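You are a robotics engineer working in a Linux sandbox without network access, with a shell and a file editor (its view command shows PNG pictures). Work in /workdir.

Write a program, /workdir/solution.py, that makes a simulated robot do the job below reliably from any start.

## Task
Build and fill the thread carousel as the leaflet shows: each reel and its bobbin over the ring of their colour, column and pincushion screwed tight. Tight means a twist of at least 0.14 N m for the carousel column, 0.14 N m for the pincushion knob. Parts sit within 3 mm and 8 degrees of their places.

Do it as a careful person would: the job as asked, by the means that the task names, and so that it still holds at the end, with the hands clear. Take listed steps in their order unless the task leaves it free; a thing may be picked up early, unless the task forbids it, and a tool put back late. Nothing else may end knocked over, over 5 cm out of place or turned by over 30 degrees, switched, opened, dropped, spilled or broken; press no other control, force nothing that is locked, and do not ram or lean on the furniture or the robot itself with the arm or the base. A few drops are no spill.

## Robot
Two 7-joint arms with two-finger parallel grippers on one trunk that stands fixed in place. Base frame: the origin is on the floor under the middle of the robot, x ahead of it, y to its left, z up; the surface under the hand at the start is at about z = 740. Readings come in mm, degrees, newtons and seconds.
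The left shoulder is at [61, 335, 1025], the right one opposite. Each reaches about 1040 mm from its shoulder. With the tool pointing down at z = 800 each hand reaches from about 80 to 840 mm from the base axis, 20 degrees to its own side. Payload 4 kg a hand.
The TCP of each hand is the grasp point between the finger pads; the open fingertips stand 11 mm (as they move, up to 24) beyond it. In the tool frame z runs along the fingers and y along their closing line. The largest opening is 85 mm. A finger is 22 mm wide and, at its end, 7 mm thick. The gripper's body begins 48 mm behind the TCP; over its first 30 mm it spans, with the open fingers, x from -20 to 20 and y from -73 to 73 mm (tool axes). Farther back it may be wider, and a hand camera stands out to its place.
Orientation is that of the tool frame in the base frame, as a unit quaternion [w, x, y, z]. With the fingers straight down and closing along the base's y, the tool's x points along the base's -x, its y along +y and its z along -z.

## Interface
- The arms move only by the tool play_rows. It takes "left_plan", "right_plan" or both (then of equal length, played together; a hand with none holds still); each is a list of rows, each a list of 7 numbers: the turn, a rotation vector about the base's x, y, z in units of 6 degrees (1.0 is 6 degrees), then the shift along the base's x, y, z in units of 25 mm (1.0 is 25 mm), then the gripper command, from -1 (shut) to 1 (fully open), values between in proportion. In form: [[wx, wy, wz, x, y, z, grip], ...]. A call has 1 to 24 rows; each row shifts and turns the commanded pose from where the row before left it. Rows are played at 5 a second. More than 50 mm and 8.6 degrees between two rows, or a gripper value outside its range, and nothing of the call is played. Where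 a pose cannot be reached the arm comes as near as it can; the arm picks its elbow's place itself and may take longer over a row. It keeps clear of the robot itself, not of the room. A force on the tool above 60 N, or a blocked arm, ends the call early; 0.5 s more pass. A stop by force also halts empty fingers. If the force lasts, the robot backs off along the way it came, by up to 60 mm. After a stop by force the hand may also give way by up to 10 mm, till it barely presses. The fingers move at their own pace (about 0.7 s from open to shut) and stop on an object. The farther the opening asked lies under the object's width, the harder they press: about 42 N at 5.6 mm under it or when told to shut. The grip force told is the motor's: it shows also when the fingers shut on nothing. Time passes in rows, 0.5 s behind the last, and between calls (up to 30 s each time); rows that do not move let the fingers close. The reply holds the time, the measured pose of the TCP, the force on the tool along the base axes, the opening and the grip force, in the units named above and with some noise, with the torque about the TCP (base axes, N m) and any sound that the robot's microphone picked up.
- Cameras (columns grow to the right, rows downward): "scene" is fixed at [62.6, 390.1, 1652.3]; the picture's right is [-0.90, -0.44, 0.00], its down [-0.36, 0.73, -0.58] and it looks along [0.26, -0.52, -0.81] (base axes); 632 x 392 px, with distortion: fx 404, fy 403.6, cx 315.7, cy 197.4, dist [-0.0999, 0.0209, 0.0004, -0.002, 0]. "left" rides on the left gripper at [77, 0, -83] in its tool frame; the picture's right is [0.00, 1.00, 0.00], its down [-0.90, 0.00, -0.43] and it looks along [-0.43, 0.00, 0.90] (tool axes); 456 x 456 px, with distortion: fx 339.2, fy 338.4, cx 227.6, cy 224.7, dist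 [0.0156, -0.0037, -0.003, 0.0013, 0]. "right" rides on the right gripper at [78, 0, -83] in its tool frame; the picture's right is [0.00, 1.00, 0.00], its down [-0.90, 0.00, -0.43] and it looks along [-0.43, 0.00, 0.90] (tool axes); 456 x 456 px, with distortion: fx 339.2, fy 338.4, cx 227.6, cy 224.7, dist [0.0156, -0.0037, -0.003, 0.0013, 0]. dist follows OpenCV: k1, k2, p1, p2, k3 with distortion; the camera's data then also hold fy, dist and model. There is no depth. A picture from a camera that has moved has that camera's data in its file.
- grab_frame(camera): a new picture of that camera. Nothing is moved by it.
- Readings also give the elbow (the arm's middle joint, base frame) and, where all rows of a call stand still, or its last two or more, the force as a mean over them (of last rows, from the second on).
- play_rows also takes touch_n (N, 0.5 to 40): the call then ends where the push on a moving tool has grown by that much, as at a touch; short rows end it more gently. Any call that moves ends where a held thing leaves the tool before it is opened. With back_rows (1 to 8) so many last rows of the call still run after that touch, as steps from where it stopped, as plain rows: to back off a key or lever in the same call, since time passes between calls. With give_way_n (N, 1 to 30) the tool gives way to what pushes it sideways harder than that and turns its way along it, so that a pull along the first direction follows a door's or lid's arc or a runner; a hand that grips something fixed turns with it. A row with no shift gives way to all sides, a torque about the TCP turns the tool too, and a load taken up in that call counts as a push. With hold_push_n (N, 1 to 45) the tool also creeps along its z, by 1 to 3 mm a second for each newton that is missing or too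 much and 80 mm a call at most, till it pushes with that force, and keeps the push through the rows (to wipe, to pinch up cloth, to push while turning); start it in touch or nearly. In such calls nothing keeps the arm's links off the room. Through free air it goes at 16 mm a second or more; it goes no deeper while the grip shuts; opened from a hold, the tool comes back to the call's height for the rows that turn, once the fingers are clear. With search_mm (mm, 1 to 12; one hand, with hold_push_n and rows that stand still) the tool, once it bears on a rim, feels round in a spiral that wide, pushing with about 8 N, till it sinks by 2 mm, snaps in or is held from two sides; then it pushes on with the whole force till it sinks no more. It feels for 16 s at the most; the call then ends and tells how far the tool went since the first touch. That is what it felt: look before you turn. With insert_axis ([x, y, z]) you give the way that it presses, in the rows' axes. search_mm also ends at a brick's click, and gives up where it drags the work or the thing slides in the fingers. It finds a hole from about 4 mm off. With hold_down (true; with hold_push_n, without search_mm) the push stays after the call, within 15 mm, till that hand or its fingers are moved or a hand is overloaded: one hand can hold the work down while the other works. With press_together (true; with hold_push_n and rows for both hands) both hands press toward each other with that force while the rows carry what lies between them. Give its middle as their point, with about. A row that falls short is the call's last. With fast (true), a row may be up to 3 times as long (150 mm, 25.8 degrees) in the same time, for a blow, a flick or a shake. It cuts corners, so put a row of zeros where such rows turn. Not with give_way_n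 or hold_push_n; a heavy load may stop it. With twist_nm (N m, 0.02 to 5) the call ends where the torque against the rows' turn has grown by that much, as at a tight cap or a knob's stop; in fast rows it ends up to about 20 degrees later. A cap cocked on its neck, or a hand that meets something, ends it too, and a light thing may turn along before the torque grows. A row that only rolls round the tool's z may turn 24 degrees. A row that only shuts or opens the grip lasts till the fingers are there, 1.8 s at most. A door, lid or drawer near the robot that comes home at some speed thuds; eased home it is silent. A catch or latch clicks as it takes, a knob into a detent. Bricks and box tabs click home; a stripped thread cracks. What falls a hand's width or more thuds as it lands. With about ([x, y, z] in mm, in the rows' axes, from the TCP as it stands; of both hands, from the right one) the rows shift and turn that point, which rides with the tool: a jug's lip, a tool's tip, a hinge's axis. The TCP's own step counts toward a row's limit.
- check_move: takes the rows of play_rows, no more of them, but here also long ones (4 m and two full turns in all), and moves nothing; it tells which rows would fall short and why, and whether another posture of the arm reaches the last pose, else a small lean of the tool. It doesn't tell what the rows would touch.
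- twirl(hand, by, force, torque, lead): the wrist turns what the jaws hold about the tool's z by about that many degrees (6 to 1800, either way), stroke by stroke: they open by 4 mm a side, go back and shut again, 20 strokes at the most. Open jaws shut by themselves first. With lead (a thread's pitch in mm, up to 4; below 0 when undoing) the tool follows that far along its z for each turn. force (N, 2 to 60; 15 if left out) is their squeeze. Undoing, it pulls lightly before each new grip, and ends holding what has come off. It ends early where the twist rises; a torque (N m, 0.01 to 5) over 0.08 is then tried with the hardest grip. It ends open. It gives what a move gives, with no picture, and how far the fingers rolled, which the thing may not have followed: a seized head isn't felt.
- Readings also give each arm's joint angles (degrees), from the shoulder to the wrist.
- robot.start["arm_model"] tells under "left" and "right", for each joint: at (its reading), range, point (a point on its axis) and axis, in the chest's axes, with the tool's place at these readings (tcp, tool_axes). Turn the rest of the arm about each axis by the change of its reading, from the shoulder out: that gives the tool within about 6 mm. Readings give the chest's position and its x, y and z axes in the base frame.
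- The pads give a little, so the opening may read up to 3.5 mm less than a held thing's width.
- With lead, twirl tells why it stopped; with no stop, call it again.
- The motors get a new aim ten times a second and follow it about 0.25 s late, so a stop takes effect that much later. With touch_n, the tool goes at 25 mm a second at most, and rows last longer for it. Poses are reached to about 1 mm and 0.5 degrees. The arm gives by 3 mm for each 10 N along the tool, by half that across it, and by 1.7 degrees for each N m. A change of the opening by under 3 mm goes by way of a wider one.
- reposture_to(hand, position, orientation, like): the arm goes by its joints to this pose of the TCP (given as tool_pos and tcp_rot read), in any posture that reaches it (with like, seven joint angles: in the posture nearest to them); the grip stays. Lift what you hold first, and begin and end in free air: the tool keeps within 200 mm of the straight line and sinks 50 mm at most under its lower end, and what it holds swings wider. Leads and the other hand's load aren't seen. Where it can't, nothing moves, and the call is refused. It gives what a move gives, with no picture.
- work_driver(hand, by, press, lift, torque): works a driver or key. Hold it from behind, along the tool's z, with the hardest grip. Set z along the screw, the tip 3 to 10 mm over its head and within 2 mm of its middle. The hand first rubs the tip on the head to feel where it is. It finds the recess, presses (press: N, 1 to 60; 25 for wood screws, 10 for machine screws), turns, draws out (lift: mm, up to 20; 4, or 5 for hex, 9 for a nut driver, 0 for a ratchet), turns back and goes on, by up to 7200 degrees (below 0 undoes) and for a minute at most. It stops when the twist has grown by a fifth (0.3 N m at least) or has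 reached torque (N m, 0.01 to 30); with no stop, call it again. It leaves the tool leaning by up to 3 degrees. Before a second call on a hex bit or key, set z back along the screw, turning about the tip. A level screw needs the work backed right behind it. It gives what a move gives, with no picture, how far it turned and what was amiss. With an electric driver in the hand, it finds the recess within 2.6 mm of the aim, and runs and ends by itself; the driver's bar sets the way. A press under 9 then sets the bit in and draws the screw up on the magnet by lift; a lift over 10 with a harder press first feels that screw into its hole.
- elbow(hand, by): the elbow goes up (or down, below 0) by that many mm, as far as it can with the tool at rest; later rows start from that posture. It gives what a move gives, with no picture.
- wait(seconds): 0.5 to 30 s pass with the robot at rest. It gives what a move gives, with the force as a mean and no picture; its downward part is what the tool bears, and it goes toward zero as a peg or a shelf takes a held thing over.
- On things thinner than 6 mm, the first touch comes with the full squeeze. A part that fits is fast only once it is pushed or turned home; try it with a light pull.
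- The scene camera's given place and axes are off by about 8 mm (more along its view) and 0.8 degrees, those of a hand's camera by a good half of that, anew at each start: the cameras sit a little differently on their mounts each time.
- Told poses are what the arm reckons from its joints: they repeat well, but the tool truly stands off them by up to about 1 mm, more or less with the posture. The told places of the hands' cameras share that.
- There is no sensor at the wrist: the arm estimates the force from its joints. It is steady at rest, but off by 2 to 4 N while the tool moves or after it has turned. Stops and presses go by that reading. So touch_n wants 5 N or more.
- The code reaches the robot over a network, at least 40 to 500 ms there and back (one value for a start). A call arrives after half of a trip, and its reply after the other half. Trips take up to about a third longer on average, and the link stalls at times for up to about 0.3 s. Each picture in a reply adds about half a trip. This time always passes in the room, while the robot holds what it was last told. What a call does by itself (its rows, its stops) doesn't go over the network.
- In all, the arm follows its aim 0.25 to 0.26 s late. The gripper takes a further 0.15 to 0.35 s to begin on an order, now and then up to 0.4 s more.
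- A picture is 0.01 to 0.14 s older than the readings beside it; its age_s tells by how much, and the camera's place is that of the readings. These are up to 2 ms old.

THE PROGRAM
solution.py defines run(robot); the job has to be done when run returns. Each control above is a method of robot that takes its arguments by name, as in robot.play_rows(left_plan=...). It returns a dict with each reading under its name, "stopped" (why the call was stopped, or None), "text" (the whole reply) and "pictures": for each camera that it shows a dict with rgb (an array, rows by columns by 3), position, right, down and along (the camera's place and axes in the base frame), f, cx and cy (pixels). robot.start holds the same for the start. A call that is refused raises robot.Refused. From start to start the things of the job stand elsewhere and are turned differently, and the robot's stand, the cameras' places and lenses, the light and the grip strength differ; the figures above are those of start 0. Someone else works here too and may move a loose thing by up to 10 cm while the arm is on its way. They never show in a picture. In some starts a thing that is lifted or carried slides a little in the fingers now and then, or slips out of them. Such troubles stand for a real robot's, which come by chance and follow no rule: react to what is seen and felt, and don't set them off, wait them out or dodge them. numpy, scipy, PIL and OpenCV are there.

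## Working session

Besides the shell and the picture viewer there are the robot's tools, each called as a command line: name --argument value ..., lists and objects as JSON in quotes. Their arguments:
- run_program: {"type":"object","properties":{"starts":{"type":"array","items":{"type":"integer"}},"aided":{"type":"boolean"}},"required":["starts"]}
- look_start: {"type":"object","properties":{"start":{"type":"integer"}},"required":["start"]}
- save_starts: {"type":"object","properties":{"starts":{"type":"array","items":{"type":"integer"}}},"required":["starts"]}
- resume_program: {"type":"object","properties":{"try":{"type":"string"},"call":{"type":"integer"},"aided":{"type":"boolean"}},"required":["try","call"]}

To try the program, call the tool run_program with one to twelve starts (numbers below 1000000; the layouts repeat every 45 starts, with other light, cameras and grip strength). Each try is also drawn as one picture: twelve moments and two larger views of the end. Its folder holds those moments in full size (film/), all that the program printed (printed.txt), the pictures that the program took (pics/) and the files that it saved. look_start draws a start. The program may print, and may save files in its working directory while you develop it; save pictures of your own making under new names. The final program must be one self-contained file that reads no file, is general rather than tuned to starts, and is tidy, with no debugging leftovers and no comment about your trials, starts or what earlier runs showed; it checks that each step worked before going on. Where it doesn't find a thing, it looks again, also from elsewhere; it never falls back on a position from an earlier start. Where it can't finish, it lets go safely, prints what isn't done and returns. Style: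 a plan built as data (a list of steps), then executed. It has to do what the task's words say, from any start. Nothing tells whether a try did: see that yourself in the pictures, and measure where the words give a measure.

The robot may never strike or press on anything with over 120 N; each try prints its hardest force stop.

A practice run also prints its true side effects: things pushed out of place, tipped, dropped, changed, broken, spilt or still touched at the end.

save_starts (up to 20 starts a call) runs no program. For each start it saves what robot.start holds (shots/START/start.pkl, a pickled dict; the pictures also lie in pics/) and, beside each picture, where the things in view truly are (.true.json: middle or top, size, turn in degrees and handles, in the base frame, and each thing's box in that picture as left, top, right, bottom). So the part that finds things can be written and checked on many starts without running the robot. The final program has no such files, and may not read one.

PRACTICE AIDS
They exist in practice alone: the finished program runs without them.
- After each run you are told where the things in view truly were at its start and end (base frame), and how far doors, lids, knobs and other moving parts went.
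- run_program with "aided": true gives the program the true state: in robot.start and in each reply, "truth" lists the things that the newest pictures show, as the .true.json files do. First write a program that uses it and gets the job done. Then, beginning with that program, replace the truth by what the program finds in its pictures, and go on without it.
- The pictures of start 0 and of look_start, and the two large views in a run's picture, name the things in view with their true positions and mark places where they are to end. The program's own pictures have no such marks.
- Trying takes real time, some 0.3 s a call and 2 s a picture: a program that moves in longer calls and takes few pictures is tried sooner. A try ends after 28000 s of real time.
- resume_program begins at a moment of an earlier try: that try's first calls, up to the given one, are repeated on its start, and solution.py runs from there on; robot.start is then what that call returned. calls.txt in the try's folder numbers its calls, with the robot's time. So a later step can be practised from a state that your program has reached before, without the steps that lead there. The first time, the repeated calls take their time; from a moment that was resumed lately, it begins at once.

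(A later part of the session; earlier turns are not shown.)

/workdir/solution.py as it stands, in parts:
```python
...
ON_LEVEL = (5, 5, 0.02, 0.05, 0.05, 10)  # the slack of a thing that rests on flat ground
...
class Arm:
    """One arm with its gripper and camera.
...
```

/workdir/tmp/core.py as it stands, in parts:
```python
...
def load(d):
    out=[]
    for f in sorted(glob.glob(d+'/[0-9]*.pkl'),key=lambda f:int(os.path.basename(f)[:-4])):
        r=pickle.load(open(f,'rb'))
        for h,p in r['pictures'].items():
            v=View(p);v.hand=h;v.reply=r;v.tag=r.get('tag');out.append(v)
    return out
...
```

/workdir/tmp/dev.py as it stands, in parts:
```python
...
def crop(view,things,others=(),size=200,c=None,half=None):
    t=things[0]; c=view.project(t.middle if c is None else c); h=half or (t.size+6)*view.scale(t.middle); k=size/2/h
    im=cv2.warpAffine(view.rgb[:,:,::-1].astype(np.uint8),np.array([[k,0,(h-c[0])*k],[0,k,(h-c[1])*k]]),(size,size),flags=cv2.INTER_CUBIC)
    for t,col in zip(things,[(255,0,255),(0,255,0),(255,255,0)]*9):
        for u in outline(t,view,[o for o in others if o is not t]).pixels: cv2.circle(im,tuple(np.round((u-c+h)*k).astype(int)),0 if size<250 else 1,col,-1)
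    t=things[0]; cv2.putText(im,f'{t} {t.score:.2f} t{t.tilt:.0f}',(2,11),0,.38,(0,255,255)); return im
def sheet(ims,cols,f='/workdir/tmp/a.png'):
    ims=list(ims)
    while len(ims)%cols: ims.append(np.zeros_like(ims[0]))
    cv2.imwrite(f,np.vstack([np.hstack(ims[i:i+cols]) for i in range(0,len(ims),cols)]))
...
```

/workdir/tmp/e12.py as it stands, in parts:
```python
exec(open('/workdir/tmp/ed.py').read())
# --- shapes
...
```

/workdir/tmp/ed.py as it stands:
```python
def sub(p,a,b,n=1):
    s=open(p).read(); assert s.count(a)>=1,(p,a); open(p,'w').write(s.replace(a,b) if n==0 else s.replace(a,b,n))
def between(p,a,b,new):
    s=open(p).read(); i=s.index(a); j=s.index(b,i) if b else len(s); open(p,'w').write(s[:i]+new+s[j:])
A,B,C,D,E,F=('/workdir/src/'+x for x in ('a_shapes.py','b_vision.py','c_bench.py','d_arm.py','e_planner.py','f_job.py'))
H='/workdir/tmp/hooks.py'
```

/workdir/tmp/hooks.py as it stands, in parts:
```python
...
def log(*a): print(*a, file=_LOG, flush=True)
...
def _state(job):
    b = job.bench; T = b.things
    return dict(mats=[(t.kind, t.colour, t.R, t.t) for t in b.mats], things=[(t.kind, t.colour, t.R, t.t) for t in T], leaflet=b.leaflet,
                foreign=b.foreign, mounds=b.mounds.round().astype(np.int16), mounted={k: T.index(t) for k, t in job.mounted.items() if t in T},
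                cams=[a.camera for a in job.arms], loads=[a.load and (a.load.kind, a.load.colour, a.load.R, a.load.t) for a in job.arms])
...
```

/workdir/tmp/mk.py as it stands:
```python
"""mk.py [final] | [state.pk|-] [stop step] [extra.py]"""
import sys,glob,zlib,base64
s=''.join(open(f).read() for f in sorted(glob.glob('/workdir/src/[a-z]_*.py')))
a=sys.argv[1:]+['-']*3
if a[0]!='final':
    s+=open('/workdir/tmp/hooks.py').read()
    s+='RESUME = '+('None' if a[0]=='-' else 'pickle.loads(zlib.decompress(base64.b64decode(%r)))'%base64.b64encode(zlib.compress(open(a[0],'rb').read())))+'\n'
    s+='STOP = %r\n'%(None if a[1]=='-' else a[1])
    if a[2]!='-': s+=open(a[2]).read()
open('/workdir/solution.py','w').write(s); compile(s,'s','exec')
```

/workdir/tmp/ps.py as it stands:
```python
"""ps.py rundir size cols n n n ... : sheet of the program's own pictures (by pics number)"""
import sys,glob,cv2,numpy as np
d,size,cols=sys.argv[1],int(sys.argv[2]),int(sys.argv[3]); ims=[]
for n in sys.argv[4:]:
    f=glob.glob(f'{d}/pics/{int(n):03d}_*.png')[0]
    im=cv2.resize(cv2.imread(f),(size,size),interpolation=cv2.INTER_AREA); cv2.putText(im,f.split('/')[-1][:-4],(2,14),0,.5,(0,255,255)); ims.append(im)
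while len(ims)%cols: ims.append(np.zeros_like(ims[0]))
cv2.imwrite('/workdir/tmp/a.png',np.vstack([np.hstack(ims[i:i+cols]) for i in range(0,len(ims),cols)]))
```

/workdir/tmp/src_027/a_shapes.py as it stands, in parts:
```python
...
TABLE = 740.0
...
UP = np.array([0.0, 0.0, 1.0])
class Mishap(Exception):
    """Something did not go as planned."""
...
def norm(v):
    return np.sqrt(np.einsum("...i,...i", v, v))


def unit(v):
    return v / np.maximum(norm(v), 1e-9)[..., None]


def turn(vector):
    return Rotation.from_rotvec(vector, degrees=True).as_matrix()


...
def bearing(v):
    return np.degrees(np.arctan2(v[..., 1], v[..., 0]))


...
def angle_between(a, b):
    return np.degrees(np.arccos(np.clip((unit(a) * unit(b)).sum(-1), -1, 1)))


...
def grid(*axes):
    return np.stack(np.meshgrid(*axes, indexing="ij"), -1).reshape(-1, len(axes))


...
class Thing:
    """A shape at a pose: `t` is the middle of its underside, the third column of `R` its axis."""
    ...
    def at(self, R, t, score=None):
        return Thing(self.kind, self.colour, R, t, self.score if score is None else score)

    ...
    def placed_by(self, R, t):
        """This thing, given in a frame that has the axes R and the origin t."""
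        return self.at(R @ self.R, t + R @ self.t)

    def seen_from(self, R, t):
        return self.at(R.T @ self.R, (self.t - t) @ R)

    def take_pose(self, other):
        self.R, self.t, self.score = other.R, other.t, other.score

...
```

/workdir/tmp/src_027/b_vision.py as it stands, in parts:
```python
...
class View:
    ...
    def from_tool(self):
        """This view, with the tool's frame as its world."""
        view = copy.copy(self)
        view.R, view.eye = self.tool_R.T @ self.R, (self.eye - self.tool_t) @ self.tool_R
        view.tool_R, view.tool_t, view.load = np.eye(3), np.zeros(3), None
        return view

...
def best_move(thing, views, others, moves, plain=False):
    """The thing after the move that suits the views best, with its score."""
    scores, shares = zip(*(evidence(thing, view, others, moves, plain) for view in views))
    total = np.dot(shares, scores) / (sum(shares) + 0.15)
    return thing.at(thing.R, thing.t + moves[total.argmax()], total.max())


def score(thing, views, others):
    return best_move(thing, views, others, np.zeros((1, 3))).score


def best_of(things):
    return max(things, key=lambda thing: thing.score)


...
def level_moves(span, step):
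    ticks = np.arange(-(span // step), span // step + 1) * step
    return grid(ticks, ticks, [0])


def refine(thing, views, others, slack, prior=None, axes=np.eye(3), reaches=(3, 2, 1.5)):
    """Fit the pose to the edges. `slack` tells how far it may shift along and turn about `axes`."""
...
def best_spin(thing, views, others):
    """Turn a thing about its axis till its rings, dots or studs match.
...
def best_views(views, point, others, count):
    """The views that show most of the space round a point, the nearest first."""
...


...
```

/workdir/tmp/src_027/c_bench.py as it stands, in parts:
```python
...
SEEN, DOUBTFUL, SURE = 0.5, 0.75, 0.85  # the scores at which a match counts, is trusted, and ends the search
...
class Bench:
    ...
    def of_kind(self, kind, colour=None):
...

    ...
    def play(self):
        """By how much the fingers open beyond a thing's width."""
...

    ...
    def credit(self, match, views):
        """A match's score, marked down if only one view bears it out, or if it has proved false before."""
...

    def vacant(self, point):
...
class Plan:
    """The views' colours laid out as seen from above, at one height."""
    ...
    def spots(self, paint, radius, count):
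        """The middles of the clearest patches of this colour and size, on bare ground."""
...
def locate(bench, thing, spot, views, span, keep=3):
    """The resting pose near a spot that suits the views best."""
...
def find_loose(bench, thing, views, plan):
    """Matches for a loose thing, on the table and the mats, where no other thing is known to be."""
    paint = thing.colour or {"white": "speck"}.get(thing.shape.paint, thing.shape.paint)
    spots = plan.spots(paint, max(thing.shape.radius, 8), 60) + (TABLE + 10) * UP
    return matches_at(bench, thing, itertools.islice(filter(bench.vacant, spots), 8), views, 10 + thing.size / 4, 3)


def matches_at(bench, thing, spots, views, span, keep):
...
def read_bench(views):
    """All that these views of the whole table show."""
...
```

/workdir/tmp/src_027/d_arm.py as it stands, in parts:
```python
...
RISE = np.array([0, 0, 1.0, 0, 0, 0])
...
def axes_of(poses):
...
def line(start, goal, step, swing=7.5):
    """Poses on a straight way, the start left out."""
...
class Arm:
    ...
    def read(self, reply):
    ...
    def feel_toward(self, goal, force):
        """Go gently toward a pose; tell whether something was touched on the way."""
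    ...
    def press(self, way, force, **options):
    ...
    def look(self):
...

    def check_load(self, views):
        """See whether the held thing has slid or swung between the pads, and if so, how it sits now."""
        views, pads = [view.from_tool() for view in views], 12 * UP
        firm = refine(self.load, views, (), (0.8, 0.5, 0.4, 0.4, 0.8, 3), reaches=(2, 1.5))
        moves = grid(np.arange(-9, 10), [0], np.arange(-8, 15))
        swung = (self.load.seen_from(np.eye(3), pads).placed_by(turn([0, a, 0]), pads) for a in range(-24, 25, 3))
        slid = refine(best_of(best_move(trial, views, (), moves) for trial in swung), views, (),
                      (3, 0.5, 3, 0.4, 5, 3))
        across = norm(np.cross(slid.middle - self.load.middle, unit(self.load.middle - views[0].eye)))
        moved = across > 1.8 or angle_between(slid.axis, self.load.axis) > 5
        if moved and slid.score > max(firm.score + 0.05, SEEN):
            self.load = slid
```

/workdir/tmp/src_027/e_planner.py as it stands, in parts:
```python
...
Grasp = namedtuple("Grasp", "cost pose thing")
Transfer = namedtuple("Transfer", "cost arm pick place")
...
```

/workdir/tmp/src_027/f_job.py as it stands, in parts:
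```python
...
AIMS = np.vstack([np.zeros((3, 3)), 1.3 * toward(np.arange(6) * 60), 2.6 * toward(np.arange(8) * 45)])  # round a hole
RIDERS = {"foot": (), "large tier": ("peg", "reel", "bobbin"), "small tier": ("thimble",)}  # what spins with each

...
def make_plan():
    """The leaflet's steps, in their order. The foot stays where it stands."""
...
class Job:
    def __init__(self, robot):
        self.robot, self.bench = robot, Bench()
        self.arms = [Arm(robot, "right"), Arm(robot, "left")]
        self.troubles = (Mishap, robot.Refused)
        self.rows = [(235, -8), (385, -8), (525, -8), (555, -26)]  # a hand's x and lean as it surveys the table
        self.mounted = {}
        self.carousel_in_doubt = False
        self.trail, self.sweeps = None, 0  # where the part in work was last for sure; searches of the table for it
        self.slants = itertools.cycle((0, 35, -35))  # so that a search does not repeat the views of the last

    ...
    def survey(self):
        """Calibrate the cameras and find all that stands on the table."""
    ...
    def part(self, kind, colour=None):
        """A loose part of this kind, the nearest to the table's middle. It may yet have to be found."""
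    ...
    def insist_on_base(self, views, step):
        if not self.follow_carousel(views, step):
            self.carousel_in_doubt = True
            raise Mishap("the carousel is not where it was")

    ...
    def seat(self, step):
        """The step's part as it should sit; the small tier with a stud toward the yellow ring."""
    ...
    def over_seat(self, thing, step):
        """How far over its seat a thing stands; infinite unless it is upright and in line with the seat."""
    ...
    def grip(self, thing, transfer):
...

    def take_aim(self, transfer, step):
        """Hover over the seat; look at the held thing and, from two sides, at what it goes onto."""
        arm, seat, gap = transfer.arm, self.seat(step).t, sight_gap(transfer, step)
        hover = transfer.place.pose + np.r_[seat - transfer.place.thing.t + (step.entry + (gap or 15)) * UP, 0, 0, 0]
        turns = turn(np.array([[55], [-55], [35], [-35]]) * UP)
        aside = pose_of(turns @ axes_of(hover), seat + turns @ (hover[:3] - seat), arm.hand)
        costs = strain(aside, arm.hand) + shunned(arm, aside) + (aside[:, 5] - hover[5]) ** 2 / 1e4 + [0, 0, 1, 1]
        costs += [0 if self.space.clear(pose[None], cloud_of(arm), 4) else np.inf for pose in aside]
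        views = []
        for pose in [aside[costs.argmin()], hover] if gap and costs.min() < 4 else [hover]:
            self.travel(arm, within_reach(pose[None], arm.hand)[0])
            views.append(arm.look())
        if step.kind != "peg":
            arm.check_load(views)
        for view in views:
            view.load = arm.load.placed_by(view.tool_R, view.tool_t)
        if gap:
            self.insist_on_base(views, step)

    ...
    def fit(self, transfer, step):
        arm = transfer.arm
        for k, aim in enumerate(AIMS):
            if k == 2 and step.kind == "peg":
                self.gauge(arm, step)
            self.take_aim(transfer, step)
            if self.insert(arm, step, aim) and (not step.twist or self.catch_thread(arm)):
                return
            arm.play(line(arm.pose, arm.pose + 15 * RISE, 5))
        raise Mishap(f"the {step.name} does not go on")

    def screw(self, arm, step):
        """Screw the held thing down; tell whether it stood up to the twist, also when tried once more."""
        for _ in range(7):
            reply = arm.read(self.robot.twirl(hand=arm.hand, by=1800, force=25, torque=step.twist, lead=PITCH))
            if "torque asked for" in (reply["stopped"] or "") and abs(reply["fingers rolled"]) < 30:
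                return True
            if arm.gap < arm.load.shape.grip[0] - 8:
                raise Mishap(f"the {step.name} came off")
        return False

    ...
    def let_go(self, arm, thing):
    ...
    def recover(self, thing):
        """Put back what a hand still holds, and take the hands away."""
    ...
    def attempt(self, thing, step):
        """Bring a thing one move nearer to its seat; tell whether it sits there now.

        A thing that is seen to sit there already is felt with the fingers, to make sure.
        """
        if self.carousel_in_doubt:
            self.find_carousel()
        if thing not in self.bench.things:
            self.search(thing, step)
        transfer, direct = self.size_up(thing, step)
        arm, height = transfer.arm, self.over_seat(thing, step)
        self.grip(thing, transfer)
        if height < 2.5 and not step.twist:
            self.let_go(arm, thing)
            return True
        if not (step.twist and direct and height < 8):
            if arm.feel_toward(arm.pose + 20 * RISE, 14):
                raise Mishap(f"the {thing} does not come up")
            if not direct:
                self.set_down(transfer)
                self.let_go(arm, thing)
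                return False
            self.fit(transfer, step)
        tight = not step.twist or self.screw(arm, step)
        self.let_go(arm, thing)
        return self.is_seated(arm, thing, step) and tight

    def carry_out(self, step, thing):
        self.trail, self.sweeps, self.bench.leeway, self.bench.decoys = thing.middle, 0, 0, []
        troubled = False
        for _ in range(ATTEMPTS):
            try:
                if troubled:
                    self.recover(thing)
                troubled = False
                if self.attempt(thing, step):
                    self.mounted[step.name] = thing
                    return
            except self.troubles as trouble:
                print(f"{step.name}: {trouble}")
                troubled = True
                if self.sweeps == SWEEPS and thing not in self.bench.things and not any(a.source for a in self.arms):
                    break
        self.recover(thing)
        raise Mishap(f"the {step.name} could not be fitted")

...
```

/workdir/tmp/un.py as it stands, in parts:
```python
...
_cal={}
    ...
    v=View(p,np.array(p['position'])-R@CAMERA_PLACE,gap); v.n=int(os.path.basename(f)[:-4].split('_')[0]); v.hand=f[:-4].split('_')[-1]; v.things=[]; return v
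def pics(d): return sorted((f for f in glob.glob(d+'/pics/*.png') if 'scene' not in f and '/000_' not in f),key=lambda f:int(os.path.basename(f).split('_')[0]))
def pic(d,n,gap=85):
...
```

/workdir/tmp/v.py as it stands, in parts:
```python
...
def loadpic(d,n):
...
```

```bash
cd /workdir; python3 - <<'EOF'
exec(open('tmp/ed.py').read())
between(D,'    def check_load(self, views):',None,'''    def check_load(self, views):
        """Tell whether the held thing has slid or swung between the pads, and if so, note how it sits now."""
        views, pads, loose = [view.from_tool() for view in views], 12 * UP, (3, 0.5, 3, 0.4, 5, 3)
        firm = refine(self.load, views, (), (0.8, 0.5, 0.4, 0.4, 0.8, 3), reaches=(2, 1.5))
        moves = grid(np.arange(-9, 10), [0], np.arange(-8, 15))
        swung = (self.load.seen_from(np.eye(3), pads).placed_by(turn([0, a, 0]), pads) for a in range(-24, 25, 3))
        slid = refine(best_of(best_move(trial, views, (), moves) for trial in swung), views, (), loose)
        if slid.score < max(firm.score + 0.05, SEEN):
            return False
        slid, sight = best_spin(slid, views, ()), unit(slid.middle - views[0].eye)
        slid = best_of(refine(slid.at(slid.R, slid.t + depth * sight), views, (), loose) for depth in range(-12, 13, 3))
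        moved = norm(np.cross(slid.middle - self.load.middle, sight)) > 1.8
        if moved or angle_between(slid.axis, self.load.axis) > 5:
            self.load = slid
        return self.load is slid
''')
sub(F,'''        if step.kind != "peg":
            arm.check_load(views)
''','''        if step.kind != "peg" and arm.check_load(views) and step.kind in SHALLOW and self.fresh_grips < FRESH_GRIPS:
            self.fresh_grips += 1
            raise Mishap(f"the {step.name} has slid in the fingers")
''')
sub(F,'''RIDERS = {''','''SHALLOW, FRESH_GRIPS = ("bobbin", "thimble"), 2  # what goes on too short a way for a slid hold; how often to retake it
RIDERS = {''')
sub(F,'''        self.slants =''','''        self.fresh_grips = 0
        self.slants =''')
sub(F,'''        self.trail, self.sweeps, self.bench.leeway, self.bench.decoys = thing.middle, 0, 0, []
''','''        self.trail, self.sweeps, self.fresh_grips = thing.middle, 0, 0
        self.bench.leeway, self.bench.decoys = 0, []
''')
sub(F,'''                raise Mishap(f"the {step.name} came off")''','''                self.carousel_in_doubt = True
                raise Mishap(f"the fingers lost the {step.name}")''')
sub(F,'''    def take_aim(self''','''    def lift(self, arm, thing, step, direct):
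        """Take the gripped thing up; tell whether it came, or else is fast on its thread and ready to be screwed."""
        on_thread = step.twist and direct and norm(thing.t - self.seat(step).t) < 25
        if on_thread and self.over_seat(thing, step) < 8:
            return False
        if not arm.feel_toward(arm.pose + 20 * RISE, 14):
            return True
        if not on_thread:
            raise Mishap(f"the {thing} does not come up")
        arm.press(np.tile(arm.pose, (4, 1)), 2)
        return False

    def take_aim(self''')
sub(F,'''        arm, height = transfer.arm, self.over_seat(thing, step)
        self.grip(thing, transfer)
        if height < 2.5 and not step.twist:
            self.let_go(arm, thing)
            return True
        if not (step.twist and direct and height < 8):
            if arm.feel_toward(arm.pose + 20 * RISE, 14):
                raise Mishap(f"the {thing} does not come up")
''','''        arm = transfer.arm
        self.grip(thing, transfer)
        if self.over_seat(thing, step) < 2.5 and not step.twist:
            self.let_go(arm, thing)
            return True
        if self.lift(arm, thing, step, direct):
''')
EOF
awk 'length>120' src/*.py; python3 tmp/ps.py runs/027_start362 300 4 49 56 60 106 109 153 156 199; for n in 049 199 202; do head -c 150 runs/027_start362/pics/${n}_right.json; echo; done
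```

```text
{"position": [752.3, -218.5, 926.7], "right": [0.9364, -0.351, 0.0007], "down": [-0.3176, -0.8464, 0.4274], "along": [-0.1494, -0.4005, -0.904], "f": 
{"position": [426.8, 24.5, 891.7], "right": [0.9391, -0.3435, 0.005], "down": [-0.3115, -0.8452, 0.4341], "along": [-0.1449, -0.4093, -0.9009], "f": 3
{"position": [421.8, 33.4, 874.5], "right": [0.9663, -0.2574, -0.003], "down": [-0.2308, -0.8715, 0.4326], "along": [-0.114, -0.4173, -0.9016], "f": 3
```

View /workdir/tmp/a.png

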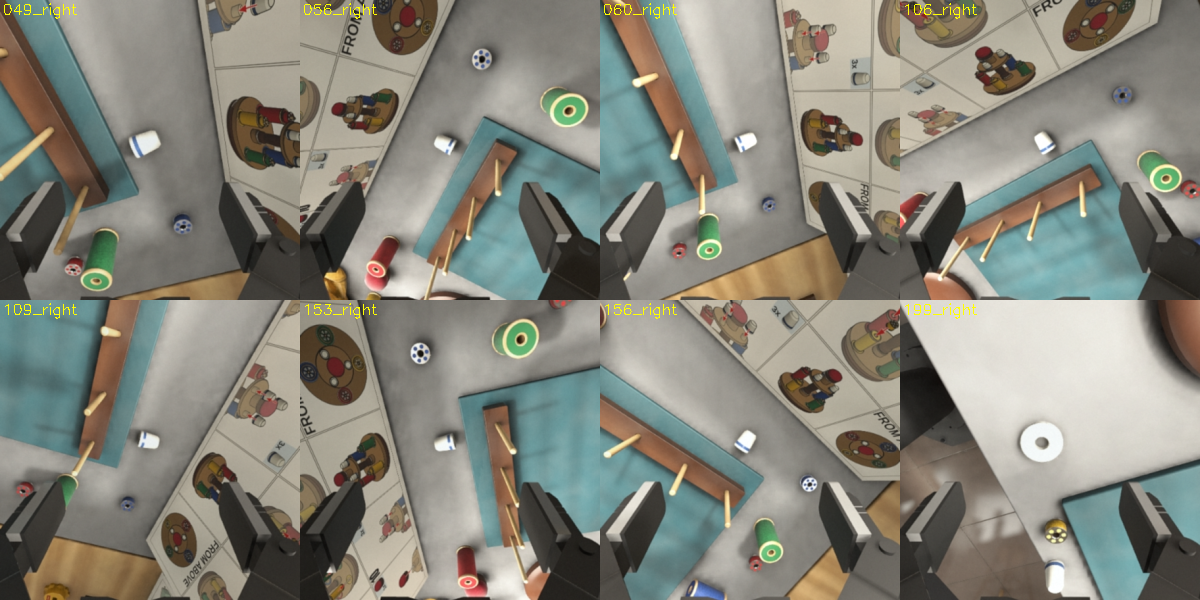

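```bash
cd /workdir; cat > tmp/t52.py <<'EOF'
exec(open('/workdir/tmp/un.py').read())
d='runs/027_start362'; N=[int(os.path.basename(f).split('_')[0]) for f in pics(d)]
V=[pic(d,n) for n in N[:16]]; t0=time.time(); b=read_bench(V); print([ (str(t),t.t[:2].round().tolist(),round(float(t.score),2)) for t in b.things if t.kind in('washer','thimble')],time.time()-t0)
b.things=[t for t in b.things if t.kind!='washer']; w=Thing('washer',None,np.eye(3),np.array([401,-42,740.]))
for name,W in (('survey',V),('s1',[pic(d,n) for n in N if 56<=n<=101]),('s2',[pic(d,n) for n in N if 106<=n<=148]),('s3',[pic(d,n) for n in N if 153<=n<=195])):
    plan=Plan(W,TABLE+16,b.things); sp=[s for s in plan.spots('speck',16,60)+(TABLE+10)*UP if b.vacant(s)]
    k=[i for i,s in enumerate(sp) if norm(s[:2]-w.t[:2])<15]
    near=best_views(W,w.middle,b.things,3); m=locate(b,w,w.middle,near,14,3)
    print(name,'rank',k,'of',len(sp),'score %.2f'%m.score,m.t,[(v.n,round(float(score(m,[v],b.things)),2)) for v in near],'credit %.2f'%b.credit(m,W))
    if name=='survey': ims=[crop(v,[m],size=200,half=60) for v in near]+[cv2.cvtColor(cv2.resize(v.paints['speck'],(200,200)),8) for v in near]+[cv2.resize(v.rgb[:,:,::-1],(200,200)) for v in near]
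sheet(ims,6)
EOF
python3 tmp/t52.py
```

```text
[('washer', [722.0, -298.0], 0.63), ('thimble', [382.0, -342.0], 0.87), ('thimble', [712.0, -297.0], 0.82), ('thimble', [363.0, -180.0], 0.73)] 33.35464668273926
survey rank [10] of 27 score 0.77 [401.6 -41.6 740. ] [(31, 0.72), (11, 0.65), (18, 0.69)] credit 0.77
s1 rank [10] of 29 score 0.76 [401.6 -41.6 740. ] [(89, 0.63), (70, 0.7), (76, 0.69)] credit 0.76
s2 rank [7] of 26 score 0.77 [401.6 -41.1 740. ] [(116, 0.69), (119, 0.69), (125, 0.67)] credit 0.77
s3 rank [1] of 30 score 0.81 [401.7 -41.8 740. ] [(165, 0.68), (184, 0.83), (172, 0.64)] credit 0.81
```

View /workdir/tmp/a.png

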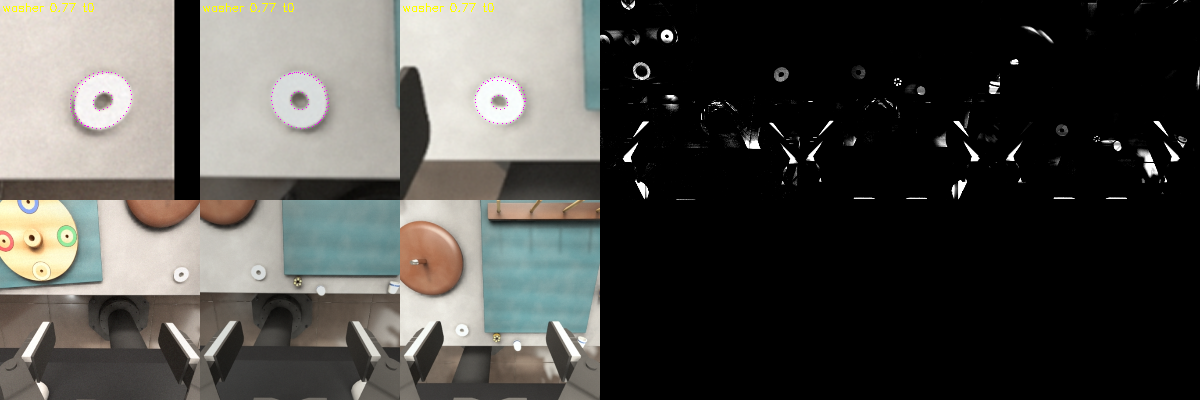

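```bash
cd /workdir; python3 - <<'EOF'
exec(open('tmp/ed.py').read())
sub(C,'''    return matches_at(bench, thing, itertools.islice(filter(bench.vacant, spots), 8), views, 10 + thing.size / 4, 3)
''','''    spots = itertools.islice(filter(bench.vacant, spots), 20 if paint == "speck" else 8)  # white may be faint on grey
    return matches_at(bench, thing, spots, views, 10 + thing.size / 4, 3)
''')
EOF
cat > tmp/t53.py <<'EOF'
exec(open('/workdir/tmp/un.py').read())
exec(open('/workdir/tmp/hooks.py').read().split('def _state(job):')[1].split('def _restore')[0].join(['def _state(job):','']))
s=sys.argv[1]; d='runs/027_start'+s; N=[int(os.path.basename(f).split('_')[0]) for f in pics(d)]
V=[pic(d,n) for n in N[:16]]; t0=time.time(); b=read_bench(V); print(s,[ (str(t),t.t[:2].round().tolist(),round(float(t.score),2)) for t in b.things if t.kind in('washer','thimble')],time.time()-t0)
if s=='362': sys.exit()
class J: pass
class Ar: load=None
job=Job.__new__(Job); job.bench=b; job.arms=[Ar(),Ar()]
for a,h in zip(job.arms,('right','left')): a.camera=_cal[d,h]
foot=b.of_kind('foot')[0]; job.mounted={'foot':foot}
c,yaw,last={'392':((532.5,72),None,'knob'),'396':((432,21.5),None,'yellow bobbin')}[s]
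foot.t[:2]=c
W=[pic(d,n,20) for n in {'392':(529,532),'396':(468,471)}[s]]
for step in make_plan():
    if step.name==last: break
    t=job.part(step.kind,step.colour); seat=job.seat(step); t.take_pose(seat)
    if step.kind=='large tier':
        t.take_pose(best_of(best_move(t.at(turn(a*UP),t.t),W,(),level_moves(1,1)) for a in range(0,360,3))); print('tier',bearing(t.R[:,0]),t.score)
    job.mounted[step.name]=t
pickle.dump(_state(job),open(f'tmp/st{s}.pk','wb')); print({k:v.t.round().tolist() for k,v in job.mounted.items() if 'reel' in k})
EOF
(python3 tmp/t53.py 392 & python3 tmp/t53.py 396; wait); python3 tmp/t53.py 362
cat > tmp/x54.py <<'EOF'

def _run(robot):
    job, plan = Job(robot), {s.name: s for s in make_plan()}
    job.survey()
    if 'small tier' in job.mounted:
        step, arm = plan['knob'], job.arms[1]
        thing = job.part('knob'); job.bench.things.remove(thing)
        thing.take_pose(Thing('knob', None, np.eye(3), job.seat(step).t + 8 * UP))
        arm.load, arm.source, arm.opening = thing.seen_from(arm.R, arm.t), Grasp(0, arm.pose, thing), 26
        job.trail = thing.middle
        real = robot.twirl
        def once(**kw):
            r = real(**kw); log(r['text'][:1500]); arm.read(r); arm.look()
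            def short(**kw):
                log(real(**{**kw, 'by': 150})['text'][:300]); raise SystemExit
            robot.twirl = short
            return r
        robot.twirl = once
        try: job.screw(arm, step)
        except Mishap as m: log('mishap', m)
        job.recover(thing)
        job.carry_out(step, thing)
    else:
        step, arm = plan['yellow bobbin'], job.arms[0]
        thing = job.part('bobbin', 'yellow'); job.bench.things.remove(thing)
        thing.take_pose(Thing('bobbin', 'yellow', thing.R, np.array([388, -162.3, 749.])))
        pose = np.r_[388, -162.3, 774.3, 0, 0, arm.pose[5]]
        arm.opening = 6
        arm.load, arm.source = thing.seen_from(axes_of(pose), pose[:3]), Grasp(0, pose, thing)
        job.trail = thing.middle
        arm.play(line(arm.pose, arm.pose + 30 * RISE, 5))
        place = Grasp(0, np.r_[job.seat(step).t + 25.3 * UP, 0, 0, arm.pose[5]], job.seat(step))
        try: job.fit(Transfer(0, arm, arm.source, place), step)
        except Mishap as m: log('mishap', m)
        job.recover(thing)
        job.carry_out(step, thing)
EOF
python3 tmp/mk.py tmp/st392.pk - tmp/x54.py
```

```text
396 [('washer', [575.0, -345.0], 1.31), ('thimble', [471.0, -443.0], 1.03), ('thimble', [605.0, -215.0], 1.02), ('thimble', [514.0, -79.0], 0.88)] 23.452393770217896
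tier -57.00000000000002 0.5506438615339143
{'green reel': [465.0, -30.0, 779.0], 'blue reel': [483.0, 55.0, 779.0], 'red reel': [397.0, 73.0, 779.0], 'yellow reel': [379.0, -12.0, 779.0]}
392 [('washer', [379.0, 136.0], 1.23), ('thimble', [393.0, -260.0], 1.05), ('thimble', [349.0, -227.0], 1.05), ('thimble', [387.0, 219.0], 0.98)] 32.63268971443176
tier -90.00000000000001 0.45181436624280824
{'green reel': [533.0, 9.0, 779.0], 'blue reel': [595.0, 71.0, 779.0], 'red reel': [533.0, 133.0, 779.0], 'yellow reel': [471.0, 71.0, 779.0]}
362 [('washer', [402.0, -42.0], 0.77), ('thimble', [713.0, -297.0], 0.87), ('thimble', [382.0, -342.0], 0.87), ('thimble', [363.0, -180.0], 0.73)] 37.335307359695435
```

resume_program --try "027_start392" --call 492 --aided true

```text
start 392: the program ran to its end; ended at 1154 s after 34 calls; force stops 0; side effects: none; picture: runs/030_start392/film.png
truly, at the start (base frame, mm): carousel foot middle [532.0, 72.0, 774.0], turned -90.0 degrees; nylon bearing washer middle [378.0, 136.0, 742.0], turned 60.0 degrees; large carousel tier middle [456.0, 327.0, 764.0], turned -91.0 degrees; small carousel tier middle [697.0, 350.0, 761.0], turned -38.0 degrees; wooden reel peg middle [609.0, -83.0, 791.0], turned -90.0 degrees; cotton reel middle [443.0, -377.0, 767.0], turned -2.0 degrees; steel bobbin middle [548.0, 193.0, 751.0], turned 169.0 degrees; wooden reel peg middle [609.0, -143.0, 791.0], turned -90.0 degrees; cotton reel middle [644.0, 146.0, 767.0], turned 51.0 degrees; steel bobbin middle [569.0, -123.0, 755.0], turned -176.0 degrees; wooden reel peg middle [609.0, -203.0, 791.0], turned -90.0 degrees; cotton reel middle [515.0, -90.0, 776.0], turned 156.0 degrees; steel bobbin middle [667.0, -220.0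, 746.0], turned 106.0 degrees; wooden reel peg middle [609.0, -263.0, 791.0], turned -90.0 degrees; cotton reel middle [418.0, 9.0, 767.0], turned 163.0 degrees; steel bobbin middle [683.0, -162.0, 746.0], turned 106.0 degrees
truly, at the end (base frame, mm): carousel foot middle [539.0, 77.0, 774.0], turned -96.0 degrees; large carousel tier middle [539.0, 77.0, 780.0], turned -95.0 degrees; small carousel tier middle [539.0, 77.0, 886.0], turned -96.0 degrees; wooden reel peg middle [533.0, 16.0, 810.0], turned -98.0 degrees; cotton reel middle [544.0, 139.0, 806.0], turned 9.0 degrees; steel bobbin middle [543.0, 140.0, 839.0], turned 152.0 degrees; wooden reel peg middle [600.0, 72.0, 810.0], turned -100.0 degrees; cotton reel middle [478.0, 83.0, 806.0], turned 29.0 degrees; steel bobbin middle [478.0, 83.0, 839.0], turned -179.0 degrees; wooden reel peg middle [544.0, 139.0, 810.0], turned -95.0 degrees; cotton reel middle [533.0, 16.0, 806.0], turned 154.0 degrees; steel bobbin middle [534.0, 16.0, 839.0], turned 98.0 degrees; wooden reel peg middle [477.0, 83.0, 810.0], turned -106.0 degrees; cotton reel middle [600.0, 72.0, 806.0], turned -171.0 degrees; steel bobbin middle [599.0, 72.0, 839.0], turned 98.0 degrees; china thimble middle [386.0, 220.0, 761.0], turned 52.0 degrees
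```

```bash
cd /workdir; grep -v '^<' runs/030_start392/log.txt | cut -c1-230 | grep -v -E '^(right_|chest|left_(joint|elbow))' | head -90; python3 tmp/mk.py tmp/st396.pk - tmp/x54.py
```

```text
    #1 1084s twirl l {'by': 1800, 'force': 25, 'torque': 0.28, 'lead': 1.25} n0 [537.2, 73.2, 966.3] F [-0.4, -1.3, -2.1] Tz -0.08 g 0.0 18.8 the grip shut on nothing ['fingers rolled: 290.0', 'strokes: 3']
time_s: 1083.8
left_tool_pos: [537.2, 73.2, 966.3]
left_tcp_rot: [-0.007, 0.94, -0.342, 0.003]
left_force: [-0.4, -1.3, -2.1]
left_mean force: [-0.79, -2.17, -1.07]
left_ft_torque: [0.3, 0.1, -0.08]
left_finger_gap: 0.0
left_grasp_force: 18.8
fingers rolled: 290.0
strokes: 3
stopped: the grip shut on nothing
  ! screw (left, knob) Mishap('the fingers lost the knob')
mishap the fingers lost the knob
    #3 1086s play_ l  n1 [537.1, 73.1, 966.1] F [-0.4, -1.9, -2.2] Tz -0.02 g 25.9 0.0  
    #4 1087s play_ l  n1 [537.2, 73.1, 966.2] F [-0.3, -1.8, -2.4] Tz -0.02 g 48.0 0.2  
    #5 1089s play_ l  n5 [536.9, 73.1, 1006.2] F [-0.9, -1.5, -3.9] Tz -0.07 g 48.0 0.0  
    #6 1092s play_ l  n12 [330.1, 502.9, 1039.7] F [1.1, -1.9, -2.4] Tz 0.04 g 48.0 0.0  
    #7 1094s repos l  n0 [330.0, 502.6, 1039.6] F [0.9, -1.7, -1.9] Tz -0.12 g 48.0 0.0  
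  recover (<knob [531.5  74.  928.6] tilt 1.8 s 0.00>) -> None  cpu 0.0
== knob after call 7 at 1094s
    #9 1098s play_ l  n13 [534.0, 10.8, 971.0] F [-0.4, -1.5, -0.6] Tz -0.13 g 48.0 0.0  
    #10 1100s play_ l  n1 [533.9, 11.3, 971.0] F [-0.2, -1.6, -0.3] Tz -0.16 g 84.8 0.0  
    #13 1104s play_ l  n17 [585.1, 101.3, 970.8] F [0.0, -2.3, -2.5] Tz 0.05 g 84.8 0.2  
  find_carousel () -> None  cpu 9.4
    #16 1118s play_ l  n13 [555.5, 23.8, 947.9] F [-0.4, -0.5, -1.8] Tz -0.07 g 84.8 0.0  
    #19 1123s play_ l  n19 [543.7, 127.1, 947.9] F [-0.9, -1.5, -1.0] Tz -0.18 g 84.8 0.2  
  best_match (<knob [531.5  74.  928.6] tilt 1.8 s 0.00>, knob, (v17, v20)) -> (1.046519082143641, <knob [539.   76.7 908.2] tilt 1.2 s 1.05>)  cpu 0.4
  search (<knob [539.   76.7 908.2] tilt 1.2 s 1.05>, knob) -> None  cpu 0.6
  choose (<knob [539.   76.7 908.2] tilt 1.2 s 1.05>, knob) -> ([right cost 0.3 pick [538.4  76.9 937.7  -0.3  -1.2   0. ] 0.1 place [539.1  76.3 932.2   0.   -0.   -0. ] 0.1], True)  cpu 0.1
    #21 1127s play_ l  n11 [330.7, 502.7, 1040.3] F [0.2, -2.0, -3.0] Tz 0.09 g 84.8 0.0  
    #22 1129s repos l  n0 [330.3, 502.4, 1040.0] F [-0.1, -1.2, -2.7] Tz 0.01 g 84.8 0.0  
    #24 1133s play_ r  n15 [538.4, 76.7, 1002.2] F [-1.8, 0.1, 0.3] Tz 0.06 g 28.5 0.0  
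    #25 1134s play_ r  n1 [538.6, 76.2, 1002.7] F [-1.0, 1.0, -0.4] Tz -0.06 g 85.1 0.1  
  update (<knob [537.9  73.4 903. ] tilt 1.4 s 0.90>, knob, (v26), 18) -> None  cpu 0.7
  choose (<knob [537.9  73.4 903. ] tilt 1.4 s 0.90>, knob, right) -> ([right cost 0.3 pick [538.4  73.9 932.5  -1.    1.1  75. ] 0.1 place [539.1  76.3 932.2   0.   -0.   75. ] 0.1], True)  cpu 0.0
    #28 1137s play_ r  n1 [538.2, 73.8, 985.3] F [-1.3, 0.9, 0.1] Tz -0.18 g 85.1 0.0  
  update (<knob [537.4  72.8 903. ] tilt 3.0 s 0.96>, knob, (v26, v29), 5) -> None  ERR [-0.9 -3.5 -4.2] tilt 3/0 cpu 1.3
  choose (<knob [537.4  72.8 903. ] tilt 3.0 s 0.96>, knob, right) -> ([right cost 0.6 pick [538.5  73.9 932.5  -2.2   2.1  75. ] 0.4 place [539.1  76.3 932.2   0.   -0.   75. ] 0.1], True)  cpu 0.0
    #30 1140s play_ r  n1 [538.1, 73.4, 984.4] F [-0.1, -0.5, -1.1] Tz -0.12 g 48.3 0.1  
    #31 1141s play_ r  n2 [538.8, 74.4, 969.6] F [-1.1, 0.7, 0.0] Tz 0.04 g 48.3 0.1  
    #32 1144s play_ r {'touch_n': 7} n8 [539.1, 73.2, 933.2] F [1.5, 0.2, 0.8] Tz -0.08 g 48.3 0.1  
    #33 1145s play_ r  n1 [538.7, 73.6, 933.7] F [0.4, -0.4, 1.7] Tz -0.1 g 39.7 22.9  
  grip (<knob [537.4  72.8 903. ] tilt 3.0 s 0.96>, [right cost 0.6 pick [538.5  73.9 932.5  -2.2   2.1  75. ] 0.4 place [539.1  76.3 932.2   0.   -0.   75. ] 0.1]) -> None <knob [ 0.5 -0.  30.7] tilt 179.7 s 0.96> cpu 0.0
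    #34 1154s twirl r {'by': 150, 'force': 25, 'torque': 0.28, 'lead': 1.25} n0 [538.4, 81.4, 933.0] F [0.6, -0.9, 1.2] Tz -0.17 g 58.9 0.0  ['fingers rolled: 150.0', 'strokes: 2']
time_s: 1153.6
left_tool_pos: [330.3, 502.5, 1040.1]
left_tcp_rot: [0.0, 1.0, -0.001, 0.0]
left_force: [-0.1, -1.7, -2.7]
left_mean force: [-0.14, -1.6, -2.73]
left_ft_torque: [0.34, 0.17, -0.05]
left_finger_gap: 84.8
left_grasp_force: 0.1
```

```bash
cd /workdir; ls runs | tail -4; grep -c "development hooks" solution.py; diff -r tmp/src_027 src | grep -c '^[<>]'; tail -c 300 solution.py
```

```text
027_start404
028_start396
029_start392
030_start392
1
53
pose, arm.pose + 30 * RISE, 5))
        place = Grasp(0, np.r_[job.seat(step).t + 25.3 * UP, 0, 0, arm.pose[5]], job.seat(step))
        try: job.fit(Transfer(0, arm, arm.source, place), step)
        except Mishap as m: log('mishap', m)
        job.recover(thing)
        job.carry_out(step, thing)
```

```bash
cd /workdir; cat > tmp/t55.py <<'EOF'
exec(open('/workdir/tmp/un.py').read())
import re
def check(load,V):
    a=Arm.__new__(Arm); a.load=load; t0=time.time(); r=a.check_load(V); return r,a.load,time.time()-t0
if sys.argv[1]=='396':
    d='runs/027_start396'; A=[pic(d,456),pic(d,460)]
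    th=best_move(Thing('bobbin','yellow',np.eye(3),np.array([389,-162,749.])),A,(),level_moves(5,.5)); th=refine(best_spin(th,A,()),A,(),ON_LEVEL)
    load=th.seen_from(A[1].tool_R,th.t+25.3*UP); r,l,t=check(load,[pic(d,n,19.5) for n in (468,471)]); print('396',r,l.middle-load.middle)
for d in sys.argv[2:]:
    n=0; slow=0
    for m in re.finditer(r'  check_load \(\((v[^)]*)\)\)',open(d+'/log.txt').read()):
        V=[loadpic(d,int(x.strip()[1:])) for x in m[1].split(',')]; load=V[0].load.seen_from(V[0].tool_R,V[0].tool_t)
        r,l,t=check(load,V); n+=1; slow=max(slow,t)
        if r: print(d[-3:],m[1],load,l.middle-load.middle,'swing %.0f score %.2f'%(angle_between(l.axis,load.axis),l.score),flush=True)
    print(d,n,'checks, slowest %.1fs'%slow,flush=True)
EOF
(timeout 200 python3 tmp/t55.py 396 runs/026_start271 runs/026_start300 runs/026_start304 runs/026_start274 & timeout 200 python3 tmp/t55.py - runs/026_start308 runs/026_start288 runs/026_start291 runs/026_start313; wait)
cat > tmp/ends.py <<'EOF'
"""ends.py batch : the last review views of each run"""
import sys,glob,os,cv2,numpy as np
ims=[]
for d in sorted(glob.glob(f'/workdir/runs/{sys.argv[1]}_start*')):
    f=sorted(glob.glob(d+'/pics/*.png'),key=lambda f:int(os.path.basename(f).split('_')[0]))[-3:]
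    for g in f:
        im=cv2.resize(cv2.imread(g)[70:370,78:378],(250,250),interpolation=cv2.INTER_AREA); cv2.putText(im,d[-3:],(2,14),0,.5,(0,255,255)); ims.append(im)
while len(ims)%6: ims.append(np.zeros_like(ims[0]))
cv2.imwrite('/workdir/tmp/a.png',np.vstack([np.hstack(ims[i:i+6]) for i in range(0,len(ims),6)]))
EOF
python3 tmp/ends.py 027; python3 tmp/mk.py final; python3 tmp/lint.py; awk 'length>120' solution.py | wc -l
```

```text
308 v302, v305 peg [-4.5 -0.3 -2.3] swing 5 score 0.93
runs/026_start308 18 checks, slowest 0.6s
396 True [-0.1 -0.1 -3.4]
runs/026_start271 18 checks, slowest 0.3s
runs/026_start288 17 checks, slowest 0.4s
runs/026_start300 17 checks, slowest 0.4s
runs/026_start291 17 checks, slowest 0.4s
runs/026_start313 20 checks, slowest 1.2s
runs/026_start304 28 checks, slowest 0.7s
runs/026_start274 16 checks, slowest 0.4s
unused arg edges eye
attrs never read set()
0
```

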